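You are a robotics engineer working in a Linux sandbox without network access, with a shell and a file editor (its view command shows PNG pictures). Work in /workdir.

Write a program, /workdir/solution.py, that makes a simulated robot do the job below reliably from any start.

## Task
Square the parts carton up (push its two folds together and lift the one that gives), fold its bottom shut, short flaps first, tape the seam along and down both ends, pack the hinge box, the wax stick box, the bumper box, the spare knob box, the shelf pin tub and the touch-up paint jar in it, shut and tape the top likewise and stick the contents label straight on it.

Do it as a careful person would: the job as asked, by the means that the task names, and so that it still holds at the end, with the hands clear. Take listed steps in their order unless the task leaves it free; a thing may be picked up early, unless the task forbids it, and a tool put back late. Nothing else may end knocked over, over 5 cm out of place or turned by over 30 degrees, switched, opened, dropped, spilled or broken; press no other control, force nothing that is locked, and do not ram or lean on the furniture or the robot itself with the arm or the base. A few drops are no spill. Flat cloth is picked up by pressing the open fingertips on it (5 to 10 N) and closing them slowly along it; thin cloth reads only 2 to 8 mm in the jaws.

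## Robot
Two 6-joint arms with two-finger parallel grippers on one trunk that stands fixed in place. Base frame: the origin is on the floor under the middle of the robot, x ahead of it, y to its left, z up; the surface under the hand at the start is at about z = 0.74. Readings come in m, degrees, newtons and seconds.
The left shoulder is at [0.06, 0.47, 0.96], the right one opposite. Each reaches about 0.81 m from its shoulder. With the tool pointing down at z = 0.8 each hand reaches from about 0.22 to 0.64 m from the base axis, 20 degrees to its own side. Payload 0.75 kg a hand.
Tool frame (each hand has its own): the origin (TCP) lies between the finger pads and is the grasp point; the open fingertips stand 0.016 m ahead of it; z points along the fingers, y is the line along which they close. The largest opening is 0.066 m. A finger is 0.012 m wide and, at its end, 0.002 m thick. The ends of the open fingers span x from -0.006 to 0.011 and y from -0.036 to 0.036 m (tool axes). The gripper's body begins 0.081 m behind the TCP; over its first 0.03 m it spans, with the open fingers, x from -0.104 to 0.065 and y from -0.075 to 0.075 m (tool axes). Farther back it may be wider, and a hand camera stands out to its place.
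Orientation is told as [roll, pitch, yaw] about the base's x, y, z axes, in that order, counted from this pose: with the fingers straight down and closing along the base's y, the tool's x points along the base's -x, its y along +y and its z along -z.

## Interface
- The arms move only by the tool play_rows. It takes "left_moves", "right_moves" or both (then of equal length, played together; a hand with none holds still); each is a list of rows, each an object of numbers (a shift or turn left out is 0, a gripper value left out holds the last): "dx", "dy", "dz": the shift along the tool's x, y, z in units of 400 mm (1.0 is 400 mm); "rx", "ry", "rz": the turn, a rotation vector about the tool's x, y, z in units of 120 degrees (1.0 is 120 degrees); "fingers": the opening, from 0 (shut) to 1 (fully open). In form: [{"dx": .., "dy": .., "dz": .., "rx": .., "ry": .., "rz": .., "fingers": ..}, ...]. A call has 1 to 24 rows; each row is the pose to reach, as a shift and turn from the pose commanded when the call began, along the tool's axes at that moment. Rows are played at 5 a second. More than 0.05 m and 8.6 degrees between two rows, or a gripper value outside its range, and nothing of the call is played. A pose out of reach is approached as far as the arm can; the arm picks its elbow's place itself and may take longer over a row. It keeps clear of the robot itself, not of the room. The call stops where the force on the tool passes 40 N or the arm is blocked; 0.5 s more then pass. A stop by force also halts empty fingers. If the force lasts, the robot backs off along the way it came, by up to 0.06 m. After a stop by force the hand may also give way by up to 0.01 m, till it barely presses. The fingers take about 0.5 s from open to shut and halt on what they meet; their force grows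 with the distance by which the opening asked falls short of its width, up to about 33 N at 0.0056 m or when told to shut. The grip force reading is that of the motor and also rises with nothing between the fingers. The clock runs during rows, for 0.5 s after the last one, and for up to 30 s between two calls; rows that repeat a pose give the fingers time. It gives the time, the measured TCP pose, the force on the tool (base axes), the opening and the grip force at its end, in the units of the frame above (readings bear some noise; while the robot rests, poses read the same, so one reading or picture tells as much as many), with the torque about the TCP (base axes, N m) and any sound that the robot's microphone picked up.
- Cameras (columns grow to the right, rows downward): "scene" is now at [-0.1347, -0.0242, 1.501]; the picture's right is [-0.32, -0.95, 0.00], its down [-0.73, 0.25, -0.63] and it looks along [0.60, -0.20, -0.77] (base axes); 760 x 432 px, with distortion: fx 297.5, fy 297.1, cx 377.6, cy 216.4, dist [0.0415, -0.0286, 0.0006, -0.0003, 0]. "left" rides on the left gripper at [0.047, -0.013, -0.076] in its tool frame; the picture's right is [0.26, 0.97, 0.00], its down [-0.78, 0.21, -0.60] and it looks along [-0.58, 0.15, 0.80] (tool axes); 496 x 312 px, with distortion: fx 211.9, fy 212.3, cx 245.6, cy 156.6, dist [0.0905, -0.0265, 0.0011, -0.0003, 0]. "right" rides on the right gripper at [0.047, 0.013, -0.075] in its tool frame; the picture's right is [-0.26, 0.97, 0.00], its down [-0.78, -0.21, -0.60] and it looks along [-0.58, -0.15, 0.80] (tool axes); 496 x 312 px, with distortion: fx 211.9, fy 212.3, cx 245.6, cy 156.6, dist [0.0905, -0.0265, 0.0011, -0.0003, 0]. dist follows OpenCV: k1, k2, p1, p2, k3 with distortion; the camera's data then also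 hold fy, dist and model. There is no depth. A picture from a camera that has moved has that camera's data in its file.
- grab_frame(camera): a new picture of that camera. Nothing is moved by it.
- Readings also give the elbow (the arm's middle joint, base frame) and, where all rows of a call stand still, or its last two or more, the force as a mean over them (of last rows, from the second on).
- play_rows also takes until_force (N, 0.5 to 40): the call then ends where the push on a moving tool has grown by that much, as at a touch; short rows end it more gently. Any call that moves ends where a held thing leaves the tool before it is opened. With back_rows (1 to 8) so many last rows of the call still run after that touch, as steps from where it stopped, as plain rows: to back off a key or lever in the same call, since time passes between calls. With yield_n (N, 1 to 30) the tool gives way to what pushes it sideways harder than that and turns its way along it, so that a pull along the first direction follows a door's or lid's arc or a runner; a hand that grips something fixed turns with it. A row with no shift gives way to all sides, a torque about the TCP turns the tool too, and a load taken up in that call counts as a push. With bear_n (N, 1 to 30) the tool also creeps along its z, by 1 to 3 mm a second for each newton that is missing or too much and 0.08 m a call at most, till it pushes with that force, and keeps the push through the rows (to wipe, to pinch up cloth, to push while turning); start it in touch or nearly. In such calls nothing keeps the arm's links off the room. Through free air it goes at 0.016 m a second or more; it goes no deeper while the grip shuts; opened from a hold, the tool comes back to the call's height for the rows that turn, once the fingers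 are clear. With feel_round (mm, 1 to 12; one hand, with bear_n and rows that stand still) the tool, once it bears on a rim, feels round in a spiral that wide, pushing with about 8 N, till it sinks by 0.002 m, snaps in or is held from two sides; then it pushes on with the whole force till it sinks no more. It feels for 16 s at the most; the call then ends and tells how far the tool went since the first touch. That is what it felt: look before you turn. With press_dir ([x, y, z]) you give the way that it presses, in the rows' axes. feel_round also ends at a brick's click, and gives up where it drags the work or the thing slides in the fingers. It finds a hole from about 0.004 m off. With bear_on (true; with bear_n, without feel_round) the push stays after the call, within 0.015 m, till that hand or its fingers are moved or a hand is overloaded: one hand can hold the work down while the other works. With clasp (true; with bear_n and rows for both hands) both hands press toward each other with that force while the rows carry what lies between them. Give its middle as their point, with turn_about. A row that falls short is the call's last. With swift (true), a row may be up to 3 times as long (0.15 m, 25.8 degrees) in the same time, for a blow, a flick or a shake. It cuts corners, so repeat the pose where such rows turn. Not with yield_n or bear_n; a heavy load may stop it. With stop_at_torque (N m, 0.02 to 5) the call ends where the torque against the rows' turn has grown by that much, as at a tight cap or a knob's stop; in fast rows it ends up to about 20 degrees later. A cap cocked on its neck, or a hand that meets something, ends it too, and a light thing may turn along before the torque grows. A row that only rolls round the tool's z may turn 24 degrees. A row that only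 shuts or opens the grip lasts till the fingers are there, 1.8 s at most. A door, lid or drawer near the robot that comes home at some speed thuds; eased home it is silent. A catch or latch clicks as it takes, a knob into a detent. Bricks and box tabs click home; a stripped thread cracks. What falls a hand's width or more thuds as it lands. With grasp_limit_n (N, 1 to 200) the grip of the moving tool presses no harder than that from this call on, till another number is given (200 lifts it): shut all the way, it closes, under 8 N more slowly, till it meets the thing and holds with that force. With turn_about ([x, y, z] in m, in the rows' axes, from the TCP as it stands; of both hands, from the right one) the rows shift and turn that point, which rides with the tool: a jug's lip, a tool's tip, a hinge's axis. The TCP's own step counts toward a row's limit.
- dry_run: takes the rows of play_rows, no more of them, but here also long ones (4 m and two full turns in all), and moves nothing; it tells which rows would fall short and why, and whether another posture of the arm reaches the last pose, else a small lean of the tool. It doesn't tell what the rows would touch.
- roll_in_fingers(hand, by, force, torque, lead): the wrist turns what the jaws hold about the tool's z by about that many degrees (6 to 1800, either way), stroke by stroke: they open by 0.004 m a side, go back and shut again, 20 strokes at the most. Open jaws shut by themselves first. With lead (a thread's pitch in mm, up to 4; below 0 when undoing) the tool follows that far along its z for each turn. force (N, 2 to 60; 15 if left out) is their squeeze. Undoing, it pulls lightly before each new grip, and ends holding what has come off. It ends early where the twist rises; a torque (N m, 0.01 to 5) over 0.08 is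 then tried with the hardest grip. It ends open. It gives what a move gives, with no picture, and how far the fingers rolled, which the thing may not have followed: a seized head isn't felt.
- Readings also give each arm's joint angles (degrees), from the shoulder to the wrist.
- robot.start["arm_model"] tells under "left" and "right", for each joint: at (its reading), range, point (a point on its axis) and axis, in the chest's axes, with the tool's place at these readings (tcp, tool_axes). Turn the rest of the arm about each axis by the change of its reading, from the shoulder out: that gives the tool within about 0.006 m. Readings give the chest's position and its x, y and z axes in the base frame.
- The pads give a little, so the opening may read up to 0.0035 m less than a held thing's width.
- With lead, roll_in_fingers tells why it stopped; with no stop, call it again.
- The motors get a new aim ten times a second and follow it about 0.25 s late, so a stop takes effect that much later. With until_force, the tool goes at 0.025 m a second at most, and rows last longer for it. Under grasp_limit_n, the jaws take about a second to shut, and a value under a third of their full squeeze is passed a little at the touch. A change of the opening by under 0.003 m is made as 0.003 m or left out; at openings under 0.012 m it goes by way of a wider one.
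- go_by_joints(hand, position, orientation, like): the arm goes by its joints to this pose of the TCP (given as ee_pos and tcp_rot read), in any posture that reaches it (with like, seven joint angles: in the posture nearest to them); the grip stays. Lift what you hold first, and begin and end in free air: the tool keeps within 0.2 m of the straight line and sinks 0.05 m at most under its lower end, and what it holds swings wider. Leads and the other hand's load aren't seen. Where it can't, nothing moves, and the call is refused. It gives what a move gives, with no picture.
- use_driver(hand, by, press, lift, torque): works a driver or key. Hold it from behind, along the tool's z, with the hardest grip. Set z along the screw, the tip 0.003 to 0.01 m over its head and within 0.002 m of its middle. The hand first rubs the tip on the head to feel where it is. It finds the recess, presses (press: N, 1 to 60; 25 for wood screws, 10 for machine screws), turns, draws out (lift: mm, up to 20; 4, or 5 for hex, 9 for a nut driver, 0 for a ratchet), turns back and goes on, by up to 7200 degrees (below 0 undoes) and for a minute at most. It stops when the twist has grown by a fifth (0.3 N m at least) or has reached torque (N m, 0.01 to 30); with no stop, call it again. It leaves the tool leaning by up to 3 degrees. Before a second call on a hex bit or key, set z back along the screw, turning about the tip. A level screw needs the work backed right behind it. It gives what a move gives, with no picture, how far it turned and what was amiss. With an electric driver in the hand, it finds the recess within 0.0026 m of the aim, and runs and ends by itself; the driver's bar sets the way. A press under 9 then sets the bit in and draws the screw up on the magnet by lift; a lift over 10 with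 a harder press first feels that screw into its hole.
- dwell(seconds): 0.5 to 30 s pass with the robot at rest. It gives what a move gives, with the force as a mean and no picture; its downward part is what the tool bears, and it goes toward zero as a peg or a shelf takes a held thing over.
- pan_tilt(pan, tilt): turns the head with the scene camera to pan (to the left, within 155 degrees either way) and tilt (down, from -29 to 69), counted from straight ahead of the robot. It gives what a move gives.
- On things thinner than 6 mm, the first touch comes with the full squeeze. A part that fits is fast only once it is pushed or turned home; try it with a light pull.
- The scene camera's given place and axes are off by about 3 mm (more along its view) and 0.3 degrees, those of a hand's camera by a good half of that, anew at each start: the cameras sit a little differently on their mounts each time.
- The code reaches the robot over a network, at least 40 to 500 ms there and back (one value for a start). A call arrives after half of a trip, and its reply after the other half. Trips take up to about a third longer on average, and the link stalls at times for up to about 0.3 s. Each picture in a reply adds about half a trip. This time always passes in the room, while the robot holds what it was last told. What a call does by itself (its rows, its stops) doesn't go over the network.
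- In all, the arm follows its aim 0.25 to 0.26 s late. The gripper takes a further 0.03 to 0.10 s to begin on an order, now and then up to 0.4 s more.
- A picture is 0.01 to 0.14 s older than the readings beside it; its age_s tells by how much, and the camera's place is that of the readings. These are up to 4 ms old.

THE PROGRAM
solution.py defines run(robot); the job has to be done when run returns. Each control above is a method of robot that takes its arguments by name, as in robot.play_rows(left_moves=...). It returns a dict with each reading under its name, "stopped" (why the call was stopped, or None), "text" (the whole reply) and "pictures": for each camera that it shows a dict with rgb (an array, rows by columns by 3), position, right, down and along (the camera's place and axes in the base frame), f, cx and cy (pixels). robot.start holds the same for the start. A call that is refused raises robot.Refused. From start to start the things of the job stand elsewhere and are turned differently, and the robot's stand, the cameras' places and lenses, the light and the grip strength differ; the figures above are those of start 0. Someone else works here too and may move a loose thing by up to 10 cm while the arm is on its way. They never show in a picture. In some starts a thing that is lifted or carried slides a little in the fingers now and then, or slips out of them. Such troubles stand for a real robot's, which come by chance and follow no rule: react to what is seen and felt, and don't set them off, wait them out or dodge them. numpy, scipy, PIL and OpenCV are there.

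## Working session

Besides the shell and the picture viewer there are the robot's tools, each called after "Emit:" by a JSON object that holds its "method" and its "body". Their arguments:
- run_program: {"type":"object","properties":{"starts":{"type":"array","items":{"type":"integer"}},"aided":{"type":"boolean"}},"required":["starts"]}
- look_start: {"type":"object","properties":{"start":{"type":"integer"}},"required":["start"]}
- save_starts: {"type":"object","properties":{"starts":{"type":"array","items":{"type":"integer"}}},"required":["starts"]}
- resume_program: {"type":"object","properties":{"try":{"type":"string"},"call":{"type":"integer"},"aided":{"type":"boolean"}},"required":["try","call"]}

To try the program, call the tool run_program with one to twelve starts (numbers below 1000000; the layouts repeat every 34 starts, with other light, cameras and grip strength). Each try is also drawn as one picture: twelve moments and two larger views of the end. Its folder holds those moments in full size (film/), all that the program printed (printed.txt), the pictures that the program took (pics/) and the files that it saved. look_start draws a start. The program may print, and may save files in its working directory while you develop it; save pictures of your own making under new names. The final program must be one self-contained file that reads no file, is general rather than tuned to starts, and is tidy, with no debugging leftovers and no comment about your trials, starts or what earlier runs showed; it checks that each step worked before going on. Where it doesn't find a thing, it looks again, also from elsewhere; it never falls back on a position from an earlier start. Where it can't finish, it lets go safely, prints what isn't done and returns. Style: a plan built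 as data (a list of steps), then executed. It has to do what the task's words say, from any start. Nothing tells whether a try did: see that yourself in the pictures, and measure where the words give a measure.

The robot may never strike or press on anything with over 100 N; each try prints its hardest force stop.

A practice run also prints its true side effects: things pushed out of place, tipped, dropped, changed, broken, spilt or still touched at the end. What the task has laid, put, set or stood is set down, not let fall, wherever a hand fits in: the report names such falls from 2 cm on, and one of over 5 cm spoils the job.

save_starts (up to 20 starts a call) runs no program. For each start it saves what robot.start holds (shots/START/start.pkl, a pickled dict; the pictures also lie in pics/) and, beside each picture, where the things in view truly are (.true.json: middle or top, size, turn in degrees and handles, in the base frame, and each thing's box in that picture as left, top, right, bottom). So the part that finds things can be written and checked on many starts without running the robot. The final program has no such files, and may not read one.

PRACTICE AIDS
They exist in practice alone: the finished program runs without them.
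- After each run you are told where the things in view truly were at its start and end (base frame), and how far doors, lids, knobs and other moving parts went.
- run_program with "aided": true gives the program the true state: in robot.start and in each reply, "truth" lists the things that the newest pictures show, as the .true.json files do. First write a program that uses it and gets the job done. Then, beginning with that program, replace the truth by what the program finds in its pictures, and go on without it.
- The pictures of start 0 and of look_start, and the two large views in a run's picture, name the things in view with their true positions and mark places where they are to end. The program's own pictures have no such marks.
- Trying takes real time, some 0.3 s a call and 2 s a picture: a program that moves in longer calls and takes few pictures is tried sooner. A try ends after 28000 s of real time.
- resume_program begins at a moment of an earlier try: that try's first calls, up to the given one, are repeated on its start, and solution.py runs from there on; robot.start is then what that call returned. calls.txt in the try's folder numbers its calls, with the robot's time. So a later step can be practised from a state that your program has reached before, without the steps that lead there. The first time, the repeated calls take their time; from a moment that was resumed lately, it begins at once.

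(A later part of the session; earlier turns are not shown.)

```bash
cd /workdir && ls && wc -l src/*.py && cat solution.py | tail -30
```

```text
ana1.py
ana2.py
ana3.py
ana4.py
build.py
cache
crop.py
ed.sh
final.py
hdr.py
lint.py
lr.sh
mock.py
mont.py
pics
runs
sh.sh
shots
sm.py
solution.py
src
start0
tools.py
tri.sh
    10 src/calib.py
   169 src/cam.py
   110 src/carton.py
   444 src/core.py
    88 src/dev.py
   100 src/dev2.py
   283 src/finding.py
   140 src/old_skills.py
    89 src/plan.py
   860 src/skills.py
    72 src/steps0.py
    51 src/steps1.py
   129 src/things.py
   173 src/vision.py
   212 src/ways.py
   261 src/world.py
  3191 total
for _f in ('core','world','cam','calib','vision','carton','things','finding','ways','skills','plan','dev','dev2'): exec(compile(open(f'/workdir/src/{_f}.py').read(),_f,'exec'))
def run(robot):
    robot.kept_time = 643.1
    g = job(robot)
    for a in g.arm.values(): a.resync()
    g.head = None; g.gun_home = g.gun; del g.things['gun']
    g.things['gun'] = [block((.5, -.33, .85), (.2, .25, .25))]
    g.rest(R); g.scene(-35); print([t for n, t in g.fresh.items() if 'gun' in n])
    for eye, y in (((.36, -.36, 1.13), -.3), ((.33, -.42, 1.13), -.3), ((.36, -.5, 1.1), -.35)):
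        try: g.view_from(R, vec(*eye), vec(.42, y, TABLE)); print(g.n, [t for n, t in g.fresh.items() if 'gun' in n])
        except Trouble as e: print(e)
    hush(g)
```

```bash
cd /workdir && cat src/skills.py | head -520
```

```text
# ---------------------------------------------------------------- getting one's bearings

class Surveyor(Planner):
    lifted = False

    def __init__(self, robot):
        super().__init__(robot)
        self.head, self.items, self.packed, self.carried = None, {}, [], {}
        self.carton = self.placed = self.placed_for = None
        self.awkward, self.lost = dict.fromkeys(ITEMS, 0), set(ITEMS)

    def scene(self, pan=-10, tilt=52):
        if self.head != (pan, tilt):
            self.call("pan_tilt", pan=pan, tilt=tilt)
            self.call("dwell", seconds=0.5)
            self.head = pan, tilt
        return self.look("scene")

    def rest(self, *hands):
        """Take the arms out of the head camera's view, unless they hold or press something."""
        for hand in hands or HANDS:
            busy = self.held[hand] is not None or self.arm[hand].push.any()
            if not busy and np.linalg.norm(self.target(hand)[0] - REST[hand][0]) > 0.03:
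                self.transfer(hand, ik(hand, *REST[hand]))

    def calibrate(self):
        """Find the errors of the joints, mounts and cameras from views of the taped rectangle."""
        self.swing(REST, {L: 1, R: 1})
        shots = [("scene", self.scene(*head), None) for head in ((-50, 58), (15, 50), (-20, 52))]
        mark = find_mark(shots[-1][1])
        for hand in HANDS:
            for p, angles in CALIBRATION_POSES[hand]:
                self.swing({hand: (vec(*p), aim(*angles))})
                self.call("dwell", seconds=0.5)
                shots.append((hand, self.picture(hand), self.arm[hand].q))
            self.swing({hand: REST[hand]})
        fit, support = fit_calibration(shots, mark)
        print(support, fit["mark"])  # DEV
        if min(support[L], support[R]) < 3:
            raise Trouble("the hand cameras see too little of the marked work place")
        self.use_calibration(fit)

    def use_calibration(self, fit):
        self.fit = fit  # DEV
        MOUNT.update(fit["mount"])
        self.camera_fix, self.mark = fit["camera"], vec(*fit["mark"], TABLE)
        for hand, arm in self.arm.items():
            arm.goal, arm.offset = arm.goal + fit["offset"][hand], fit["offset"][hand]
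        self.things["next work place"] = [block(self.mark + vec(0.32, 1.0, 0.14), (0.2, 0.7, 0.28)),
                                          block(self.mark + vec(0.15, 0.935, 0.035), (0.125, 0.67, 0.07))]

    def map_bench(self):
        self.rest()
        views = [self.scene(35), self.scene(10)]
        self.clutter = Clutter(views, self.mark)
        return views[-1]

    def survey(self):
        """Find all the things of the job, and the bare places on the bench."""
        view = self.map_bench()
        self.things["card"] = [find_card(view, self.mark)]
        self.see_feeder()
        self.note_items(view, ITEMS)
        self.see_gun()
        self.see_flat()
        self.look_for_lost()

    def search(self, what, find, fit, pans):
        """Find a thing with the head camera, if need be from other directions and with the arms out of the way."""
        for pan, least in zip(pans, (0.72, 0.66, 0.6)):
            view = self.scene(pan)
            thing, score = find(view)
            thing, share = fit(thing, [view])
            check(self, what, thing, score, share)  # DEV
            if score > 0.3 and share > least:
                return thing
            self.rest()
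        raise Trouble(f"cannot find the {what}")

    def see_feeder(self):
        self.feeder = self.search("label", lambda view: find_label(view, (0.35, self.mark[1] + 0.17), (0.8, self.mark[1] + 0.65)),
                                  fit_label, (0, 10, -10))
        self.things.update(feeder=self.feeder.blocks(), label=self.feeder.label_blocks())
        return self.feeder

    def see_gun(self):
        self.gun = self.search("tape gun", lambda view: find_gun(view, (0.18, -1.05), (0.85, self.mark[1] - 0.1)), fit_gun, (-35, -45, -25))
        self.things["gun"] = self.gun.blocks()
        return self.gun

    def see_flat(self):
        """Find the carton lying flat or, once its fold has been lifted, opened by any angle."""
        def find(view):
            flat, score = find_flat(view, (0.12, -0.85), (0.8, 0.2))
            return flat, max(score, self.lifted)

        def fit(flat, views):
            tubes = [seek_carton(lying_tube(self.flat, angle), *views) for angle in (85, 65, 45, 18) if self.lifted]
            return best_fit([fit_flat(flat, views)] + [(flattened(tube), share - 0.06) for tube, share in tubes if tube.shear < 83])

        self.flat = self.search("carton", find, fit, (-20, -30, -10))
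        self.things["carton"] = (self.flat if self.flat.angle < 10 else lying_tube(self.flat, self.flat.angle)).blocks()
        return self.flat

    def note_item(self, item):
        self.items[item.name], self.things[item.name] = item, item.blocks()

    def all_but(self, name):
        """The blocks of the things that an item on the bench can neither be in nor on."""
        K = self.carton
        inside = [block(K.centre, (LENGTH, WIDTH, HEIGHT), rot(Z, K.yaw))] if K and K.stance == UPRIGHT else []
        return self.blocks((name, "robot", "bench", "label", "carton")) + inside

    def note_items(self, view, names, least=0.15):
        """Note where the picture shows the items, unless they are seen, or may be hidden, where they are known to be."""
        for name in names:
            known = None if name in self.lost else self.items[name]
            item, sure = find_item(name, view, self.mark + vec(-0.18, -0.05, 0), (0.72, 0.8), self.all_but(name))
            check(self, name, item, sure, filling(known, view) if known else -1)  # DEV
            if known is not None and (np.linalg.norm(item.foot - known.foot) < 0.012 or likeness(known, view) > min(sure, 0.45)
                                      or view.sees(known.points(), self.blocks((name, "bench"))).mean() < 0.4):
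                continue
            if sure > (0.3 if item.round else least):
                self.note_item(item)
                self.lost.discard(name)

    def look_for_lost(self):
        """The left hand's camera looks from above for the items that the head camera does not show."""
        for y in (self.mark[1] + 0.36, 0.45, self.mark[1] + 0.15):
            if self.lost:
                view = self.view_from(L, vec(0.34, y, 1.1), vec(0.42, y, TABLE))
                self.note_items(view, [name for name in ITEMS if name in self.lost], 0.3)
        if self.lost:
            raise Trouble(f"cannot find the {min(self.lost)}")


# ---------------------------------------------------------------- moving the items

class Handler(Surveyor):
    @staticmethod
    def pick_way(item, grip):
        p, axes = placed(grip, item.foot, rot(Z, item.yaw))
        return [(p - back * axes[:, 2], axes) for back in (0.08, 0.035, 0)] + [(p + 0.06 * Z, axes)]

    def rate_grip(self, hand, item, grip):
        return self.rate(hand, self.pick_way(item, grip), item.fingers(0.02), (item.name, "bench"))

    def ranked_grips(self, hand, item, grips):
        """(rating, the item as seen from the end that is gripped, grip), best first."""
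        options = [(min(self.rate_grip(hand, held, grip), 0.014) - 0.004 * (1 + grip[1][2, 2]) - 0.02 * (1 - grip[1][1, 1])
                    - 0.00001 * abs(wrap(held.yaw)), held, grip) for held in item.symmetries() for grip in grips]
        return sorted(options, key=lambda option: -option[0])

    def see_item(self, hand, known):
        """Find an item with a hand's camera, near where it is known to be."""
        view = self.look(hand)
        seen, sure = find_item(known.name, view, known.foot - 0.13, known.foot + 0.13, self.all_but(known.name))
        check(self, known.name, seen, sure, filling(known, view))  # DEV
        if (sure < 0.25 or np.linalg.norm(seen.foot - known.foot) > 0.04) and filling(known, view) > 0.7:
            seen = Item(known.name, known.foot, known.yaw, known.size)
        elif sure < 0.2:
            self.lost.add(known.name)
            raise Missing(f"the {known.name} is not where it was")
        self.note_item(seen)
        self.lost.discard(known.name)
        return seen

    def pick(self, hand, name, choose):
        """Pick an item up; choose(item) gives the item as it is to be gripped, and the grip."""
        for _ in range(4):
            item, grip = choose(self.items[name])
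            self.make_ready(hand, self.pick_way(item, grip), 1)
            self.settle(hand)
            seen = self.see_item(hand, self.items[name])
            seen.yaw = item.yaw + (0 if item.round else wrap(seen.yaw - item.yaw, 90 if name == KNOB else 180))
            if np.linalg.norm(seen.foot - item.foot) < 0.012 and abs(seen.yaw - item.yaw) < 12:
                break
        else:
            raise Trouble(f"the {name} does not keep its place")
        _, near, at, up = self.pick_way(seen, grip)
        slant = seen.size[1] * (1 / grip[1][1, 1] - 1) * 1.6
        self.go(hand, *near, fingers=seen.fingers(0.02 + slant))
        self.settle(hand)
        if not self.go(hand, *at, step=0.012):
            self.go(hand, *raised(at, 0.004), step=0.012)
        self.settle(hand, 0.003, 1)
        show(self, hand, 'pick')  # DEV
        there = filling(seen, self.look(hand)); print('  there', name, round(there, 2))
        width = self.grip(hand, 0) if there > 0.45 else 0.0
        print('  width', width)  # DEV
        if not min(seen.size[:2]) - 0.0035 - 0.002 * seen.round < width < seen.size[1] + 0.006 + slant:
            self.grip(hand, 1)
            self.go(hand, *up)
            raise Trouble(f"the fingers missed the {name}")
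        del self.things[name]
        self.held[hand], self.arm[hand].load, self.carried[hand] = seen.balls(grip), (0.6, np.zeros(3)), (seen, grip)
        self.go(hand, *up, step=0.02)
        self.check_holding(hand, seen.size[1])
        return seen, grip

    def check_holding(self, hand, width):
        if self.arm[hand].opening < width - 0.01:
            self.let_go(hand)
            raise Slipped(f"something slipped out of the {hand} hand")

    def lower(self, hand, pose):
        """Set what the hand holds down at the pose; after a stop the arm may have backed off, so it goes down again, less far."""
        if not any(self.go(hand, *raised(pose, up), step=0.007) for up in (0, 0.004, 0.009)):
            self.go(hand, *raised(pose, 0.016), step=0.007)

    def set_down(self, hand, item, grip):
        hover, near, at, up = self.pick_way(item, grip)
        self.make_ready(hand, [up, at, hover])
        self.go(hand, *raised(at, 0.015))
        self.settle(hand)
        self.check_holding(hand, item.size[1])
        self.lower(hand, raised(at, -0.002))
        self.let_go(hand)
        self.grip(hand, (self.arm[hand].opening + 0.014) / FULL_OPENING)
        self.trace({hand: [near, hover]})
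        self.note_item(item)

    def can_be_packed(self, item):
        return self.ranked_grips(L, item, packing_grips(item)[:1])[0][0] > 0.006

    def free_spot(self, hand, item, grip, places, yaws, margin, suits):
        """The item at the first of the places where it can be set down, and which suits it."""
        stack = stacked(self.blocks((item.name, "bench")))
        for place in places:
            for yaw in yaws:
                spot = Item(item.name, place, yaw, item.size)
                outline = np.vstack([spot.points(), place + np.outer((1, -1), heading(yaw + 90)) * (item.size[1] / 2 + 0.009)])
                if (self.clutter.room(outline) > margin and distances(outline, stack).min() > 0.025
                        and self.rate_grip(hand, spot, grip) > 0.008 and suits(spot)):
                    return spot
        return None

    def move_item(self, hand, name, grips, *where):
        """Bring an item to a free spot; the arguments after its grips are those of free_spot."""
        spots = []

        def choose(item):
            for rating, held, grip in self.ranked_grips(hand, item, grips(item))[:8]:
                spots.append(rating > 0.002 - 0.003 * min(self.awkward[name], 3) and self.free_spot(hand, held, grip, *where))
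                if spots[-1]:
                    print('  grip', hand, round(rating, 4), round(held.yaw), turn_of(grip[1] @ DOWN).round(), spots[-1].foot, spots[-1].yaw)  # DEV
                    return held, grip
            self.awkward[name] += 1
            raise OutOfReach(f"the {hand} hand finds no grip on the {name}")

        _, grip = self.pick(hand, name, choose)
        self.set_down(hand, spots[-1], grip)

    def aside(self):
        """The items that stand out of the way of the work on the carton."""
        return [item for item in self.items.values() if item.foot[1] > 0.30]

    def leaves_all_in_reach(self, spot):
        known, self.things[spot.name] = self.things[spot.name], spot.blocks()
        near = [item for item in self.aside() if item.name != spot.name and np.linalg.norm(item.foot - spot.foot) < 0.17]
        good = all(map(self.can_be_packed, [spot] + near))
        self.things[spot.name] = known
        return good

    def bring_nearer(self, name):
        """Bring an item that the left hand cannot take well to the middle of the bench."""
        self.map_bench()
        item = self.items[name]
        ways = [(R, square_grips, 0.004), (L, slanting_grips, 0), (R, slanting_grips, 0)]
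        hand, grips, _ = max(ways, key=lambda way: self.ranked_grips(way[0], item, way[1](item))[0][0] + way[2])
        middle = vec(0.36, 0.02, TABLE) if hand == R else vec(0.42, 0.1, TABLE)
        places = sorted((middle + vec(x, y, 0) for x in np.arange(-0.08, 0.14, 0.02) for y in np.arange(-0.1, 0.16, 0.02)),
                        key=lambda p: np.linalg.norm(p - middle))
        self.move_item(hand, name, grips, places, (0, 180, 40, -140, -45, 135, 90, -90), 0.012,
                       lambda spot: self.ranked_grips(L, spot, square_grips(spot))[0][0] > 0.01)
        if hand == R:
            self.rest(R)

    def set_aside(self, name):
        item = self.items[name]
        if self.ranked_grips(L, item, square_grips(item))[0][0] < 0.007:
            self.bring_nearer(name)
        places = [vec(x, y, TABLE) for x in np.arange(0.28, 0.54, 0.015) for y in np.arange(0.315, 0.72, 0.005)]
        places = sorted((p for p in places if self.clutter.room([p]) > 0.03), key=lambda p: 0.03 * p[1] + 0.01 * p[0] - self.clutter.room([p]))
        self.move_item(L, name, square_grips, places, (0, 180), 0.003, self.leaves_all_in_reach)

    def clear_one(self):
        """Set aside the nearest item that is in the way of the work on the carton."""
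        waiting = [item for item in self.items.values() if item not in self.aside()]
        if waiting:
            self.set_aside(min(waiting, key=lambda item: (self.awkward[item.name], np.linalg.norm(item.foot - MOUNT[L][0]))).name)
            self.note_items(self.scene(10), [item.name for item in self.items.values() if item not in self.aside()])


# ---------------------------------------------------------------- squaring and carrying the carton

NOT_CARTON = ("carton", "bench")
CLASP_FINGERS, SHUT = {L: 0, R: 0.85}, {L: 0, R: 0}


class Erector(Handler):
    def note_carton(self, carton):
        self.carton, self.things["carton"] = carton, carton.blocks()
        return carton

    def see_carton(self):
        for pan, least in ((-10, 0.8), (-10, 0.8), (5, 0.78), (-25, 0.76)):
            carton, share = seek_carton(self.carton, self.scene(pan))
            check(self, "carton", carton, share)  # DEV
            if share > least:
                return self.note_carton(carton)
            self.rest()
        raise Trouble(f"cannot find the carton {self.carton.stance}")

    def get_ready(self, see, ways, fingers):
        """Bring the hands to the first poses of ways(thing), and again if the thing has been moved meanwhile."""
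        thing = see()
        for _ in range(4):
            planned = ways(thing)
            for hand in planned:
                self.make_ready(hand, planned[hand], fingers[hand])
            thing = see()
            if all(np.linalg.norm(ways(thing)[hand][0][0] - planned[hand][0][0]) < 0.012 for hand in planned):
                for hand in planned:
                    if np.linalg.norm(self.target(hand)[0] - planned[hand][0][0]) > 0.02:
                        self.make_ready(hand, planned[hand], fingers[hand])
                return thing
        raise Trouble("the carton does not keep its place")

    def squaring_ratings(self, flat):
        tube = lying_tube(flat)
        yield self.clearance(flat.surface()) - 0.005
        yield self.clearance(Carton(flat.at(-0.145), flat.yaw, LYING, shear=-45).surface()) - 0.005
        left, right = squaring_ways(flat)
        yield self.rate(L, left, 0, NOT_CARTON)
        yield self.rate(R, sum(right, []), 1, NOT_CARTON)
        yield self.rate_both(joined(beside((tube.centre, tube.yaw, 90)), clasp(tube.centre, tube.yaw, 90)),
                             CLASP_FINGERS, NOT_CARTON)

    def slide_flat(self):
        """Drag the flat carton to where both hands can work on it."""
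        rating, goal = best_of((Flat(*at) for at in places_round(0.39, -0.305, -90, (-0.048, 0.04, -0.06, 0.11), (0, 6, -6, 12, -12))),
                          self.squaring_ratings, 0.012)
        print('  goal', goal.middle, goal.yaw)  # DEV
        for force in (10, 10, 11, 13, 15):
            flat = self.see_flat()
            there = np.linalg.norm(flat.middle - goal.middle) < 0.008 and abs(flat.yaw - goal.yaw) < 3.5
            if flat.angle > 25 or there and min(self.squaring_ratings(flat)) > min(rating, 0.008) - 0.006:
                return
            way = press_way(self.get_ready(self.see_flat, lambda flat: {R: press_way(flat, goal)}, {R: 1}), goal, force)
            self.trace({R: way[:3]}, step=0.007)
            self.trace({R: way[3:]}, step=0.015, turn=3)
        if min(self.squaring_ratings(self.see_flat())) < -0.006:
            raise Trouble("the flat carton does not slide to its place")

    def square(self):
        """Push the folds together, lift the right one and bend the carton past the square, so that it stays open."""
        def ways(flat):
            left, right = squaring_ways(flat)
            return {L: left, R: sum(right, [])}

        if self.flat.angle > 70:
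            return
        left, (push, *_) = squaring_ways(self.get_ready(self.see_flat, ways, {L: 0, R: 1}))
        self.trace({L: left[:1], R: push[:1]})
        for hand in HANDS:
            self.settle(hand)
        landed = self.trace({L: left[1:2], R: push[1:2]}, step=0.005)
        self.trace({L: left[2:3]}, step=0.005); show(self, L)
        self.trace({R: push[2:]}, step=0.006); show(self, L); show(self, R); carton(self)
        behind = {hand: (self.target(hand)[0] - self.pose(hand)[0]) @ self.flat.along for hand in HANDS}
        if not landed or self.flat.angle < 10 and behind[L] - behind[R] < 0.006:
            self.trace({L: left[1::-1], R: push[1::-1]}, step=0.012)
            raise Trouble("the hands do not bear on the carton's folds")
        self.lifted = True
        short = max(0.0, (left[2][0] - self.pose(L)[0]) @ self.flat.along - 0.005)
        _, (_, lift, over, back) = squaring_ways(Flat(self.flat.at(-short), self.flat.yaw, self.flat.angle))
        self.trace({R: lift}, step=0.01); show(self, R); carton(self)
        self.trace({L: left[3:]}); carton(self)
        self.trace({R: over}, step=0.015); show(self, R); carton(self)
        self.call("dwell", seconds=2)
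        self.trace({R: back}, step=0.015); carton(self)

    def check_square(self):
        flat = self.see_flat()
        if flat.angle <= 70:
            raise Trouble("the carton does not stay open")
        self.note_carton(lying_tube(flat, flat.angle))

    def carry_ratings(self, K, goal):
        stages = carry_stages(K, goal)
        yield min(0.02, self.clearance(carried_surface(K, stages)) - 0.005) + max(0, 0.02 - self.clearance(K.surface()))
        ways = carry_ways(stages)
        yield min(self.reach(hand, ways[hand]) for hand in HANDS) + 0.005
        yield self.rate_both({hand: way[5:] for hand, way in ways.items()}, CLASP_FINGERS, NOT_CARTON)

    def stands_well(self, ratings):
        K, placed = self.carton, self.placed
        if ratings == self.placed_for and np.linalg.norm(K.centre - placed.centre) < 0.015 and abs(K.yaw - placed.yaw) < 5:
            return True
        return all(rating > 0.005 for rating in ratings(K))

    def see_placed_carton(self):
        K = self.see_carton()
        if not self.stands_well(self.placed_for):
            raise Trouble("the carton is not where it was put")
        return K

    def relocate(self, ratings, places, stance, anyway=False):
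        """Bring the carton to the best rated of the places, unless it stands well where it is."""
        K = goal = self.see_carton()
        if anyway or K.stance != stance or not self.stands_well(ratings):
            rating, goal = best_of((Carton(*at, stance, K.flaps if K.stance == stance else (0, 0)) for at in places),
                                   lambda goal: one_by_one(ratings(goal), self.carry_ratings(K, goal)), 0.014)
            if rating < -0.004:
                raise OutOfReach("there is no place for the carton that both hands can reach")
            print('  goal', goal.centre, goal.yaw)  # DEV
            self.carry(goal)
        self.placed, self.placed_for = goal, ratings

    def carry(self, goal):
        """Clasp the carton between both hands, lift it, turn it about its length and set it down at the goal."""
        K = self.get_ready(self.see_carton, lambda K: carry_ways(carry_stages(K, goal)), CLASP_FINGERS)
        (first, *over, last), force = carry_stages(K, goal), CARRIES[K.stance, goal.stance].force
        self.trace(clasp(*first, gap=0.014))
        for hand in HANDS:
            self.settle(hand)
        self.trace(joined(clasp(*first, gap=0.001), clasp(*first, force=force)), step=0.007); show(self, L); show(self, R); carton(self)
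        self.trace(clasp(*over[0], force=force), step=0.015); box_truth(self)
        self.trace(joined(*(clasp(*stage, force=force) for stage in over[1:])), step=0.015, turn=5); show(self, L); show(self, R); box_truth(self)
        self.trace(clasp(last[0] + 0.012 * Z, *last[1:], force=force), step=0.015)
        self.trace(clasp(last[0] - 0.004 * Z, *last[1:], force=force), step=0.006)
        self.note_carton(goal)
        skew = 0.0
        for _ in range(3 if goal.stance == ON_FLAPS and goal.flaps[0] < 30 else 0):
            if abs(self.see_carton().shear) < 1.2:
                break
            skew = np.clip(skew + self.carton.shear, -8, 8)
            self.trace(clasp(*last, force=force, skew=skew))
        self.trace(joined(clasp(*last, skew=skew), clasp(*last, gap=0.012, skew=skew), beside(last)), step=0.008)
        self.see_carton()


# ---------------------------------------------------------------- shutting and taping

FOLD_TO = {"short": 140, "long": 86}


class Sealer(Erector):
    jammed = gun_home = taped = None
    tape_force = 6

    def closing_ratings(self, K):
        """Among other things the elbow should stay bent: in a stretched arm, the joints' friction reads as a great force."""
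        yield self.clearance(K.surface()) - 0.005
        way = sum(tape_ways(K, GUN_GRIP), [])
        yield self.reach(R, way) - 0.005
        yield 0.001 * (min(np.degrees(ik(R, *pose[:2])[2] - ELBOW_LEAN) for pose in way) - 42)
        yield self.rate(L, side_hold_way(K), 0, NOT_CARTON)
        holding = arm_balls(L, ik(L, *side_hold_way(K)[-1][:2]), 0)
        yield min(gap_between(holding, arm_balls(R, q, 0.022, GUN_HELD)) for q in postures_for(R, way[8:])[0][1][::2]) - 0.003
        held, self.held[R] = self.held[R], GUN_HELD
        rating = min(self.rate(R, part, 0.33, NOT_CARTON + ("gun",)) + spare for part, spare in ((way[:5], 0.016), (way[4:], 0)))
        self.held[R] = held
        yield rating
        yield self.rate(L, hold_way(K), 1, NOT_CARTON)
        for kind, angle in FOLD_TO.items():
            yield self.rate_both(flap_ways(K, kind, -20, angle), SHUT, NOT_CARTON)

    def bring_to_closing_place(self, stance):
        places = places_round(0.378, -0.125, -64, (-0.048, 0.03, -0.06, 0.035), (0, -4, 4, 8, -7))
        self.relocate(self.closing_ratings, places, stance, anyway=stance == ON_FLAPS and self.jammed == "short")

    def lag(self, hand):
        """How far the hand is from where it should be."""
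        return float(np.linalg.norm(self.pose(hand)[0] - self.target(hand)[0]))

    def fold(self, kind):
        """Fold a pair of flaps far enough for their creases to set, and let them spring back."""
        if self.carton.flaps[1] > 30:
            return
        top, self.jammed = FOLD_TO[kind], None
        K = self.get_ready(self.see_placed_carton, lambda K: dict(reversed(flap_ways(K, kind, -20, top).items())), SHUT)
        self.trace({hand: way[:1] for hand, way in flap_ways(K, kind, -20, top).items()})
        for hand in HANDS:
            self.settle(hand)
        for first, last in ((-20, 30), (30, 80), (80, top)):
            went = self.trace(flap_ways(K, kind, first, last), step=0.015); show(self, L); show(self, R); carton(self)
            if not went or last < 90 and max(map(self.lag, HANDS)) > (0.016 if kind == "short" else 0.026):
                self.jammed = kind
                self.trace(flap_ways(K, kind, first, -20, 0))
                raise Trouble(f"the {kind} flaps jam")
        self.call("dwell", seconds=12 if kind == "short" else 3); carton(self)
        self.trace(flap_ways(K, kind, top, 55 if kind == "short" else 30, 0), step=0.015)
        self.trace({hand: [raised(self.target(hand), 0.05)] for hand in HANDS})
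        self.note_carton(K.with_flaps(84, 0 if kind == "short" else 50))
        self.see_carton()

    def press(self, way, fingers):
        self.make_ready(L, way, fingers)
        self.settle(L)
        self.trace({L: way[1:]}, step=0.012); show(self, L, 'press'); carton(self)

    def lift_off(self, hand):
        p, axes = self.target(hand)
        self.trace({hand: [(p + 0.01 * Z, axes), (p + 0.035 * Z - 0.025 * axes[:, 2], axes)]}, step=0.008)

    def gun_ways(self, gun, grip=GUN_GRIP):
        """The ways down to the gun and up with it, with the least tilt that the wrist allows."""
        for tilt in range(6, 24, 2):
            down, up = gun_way(gun, grip, tilt), raising_way(gun, grip, tilt)
            try:
                margin, path = postures_for(R, down + up)[0]
            except OutOfReach:
                continue
            if min(margin, *(joint_margin(q - self.arm[R].offset) for q in path)) > 2.5:
                print('  tilt', tilt)  # DEV
                return down, up
```

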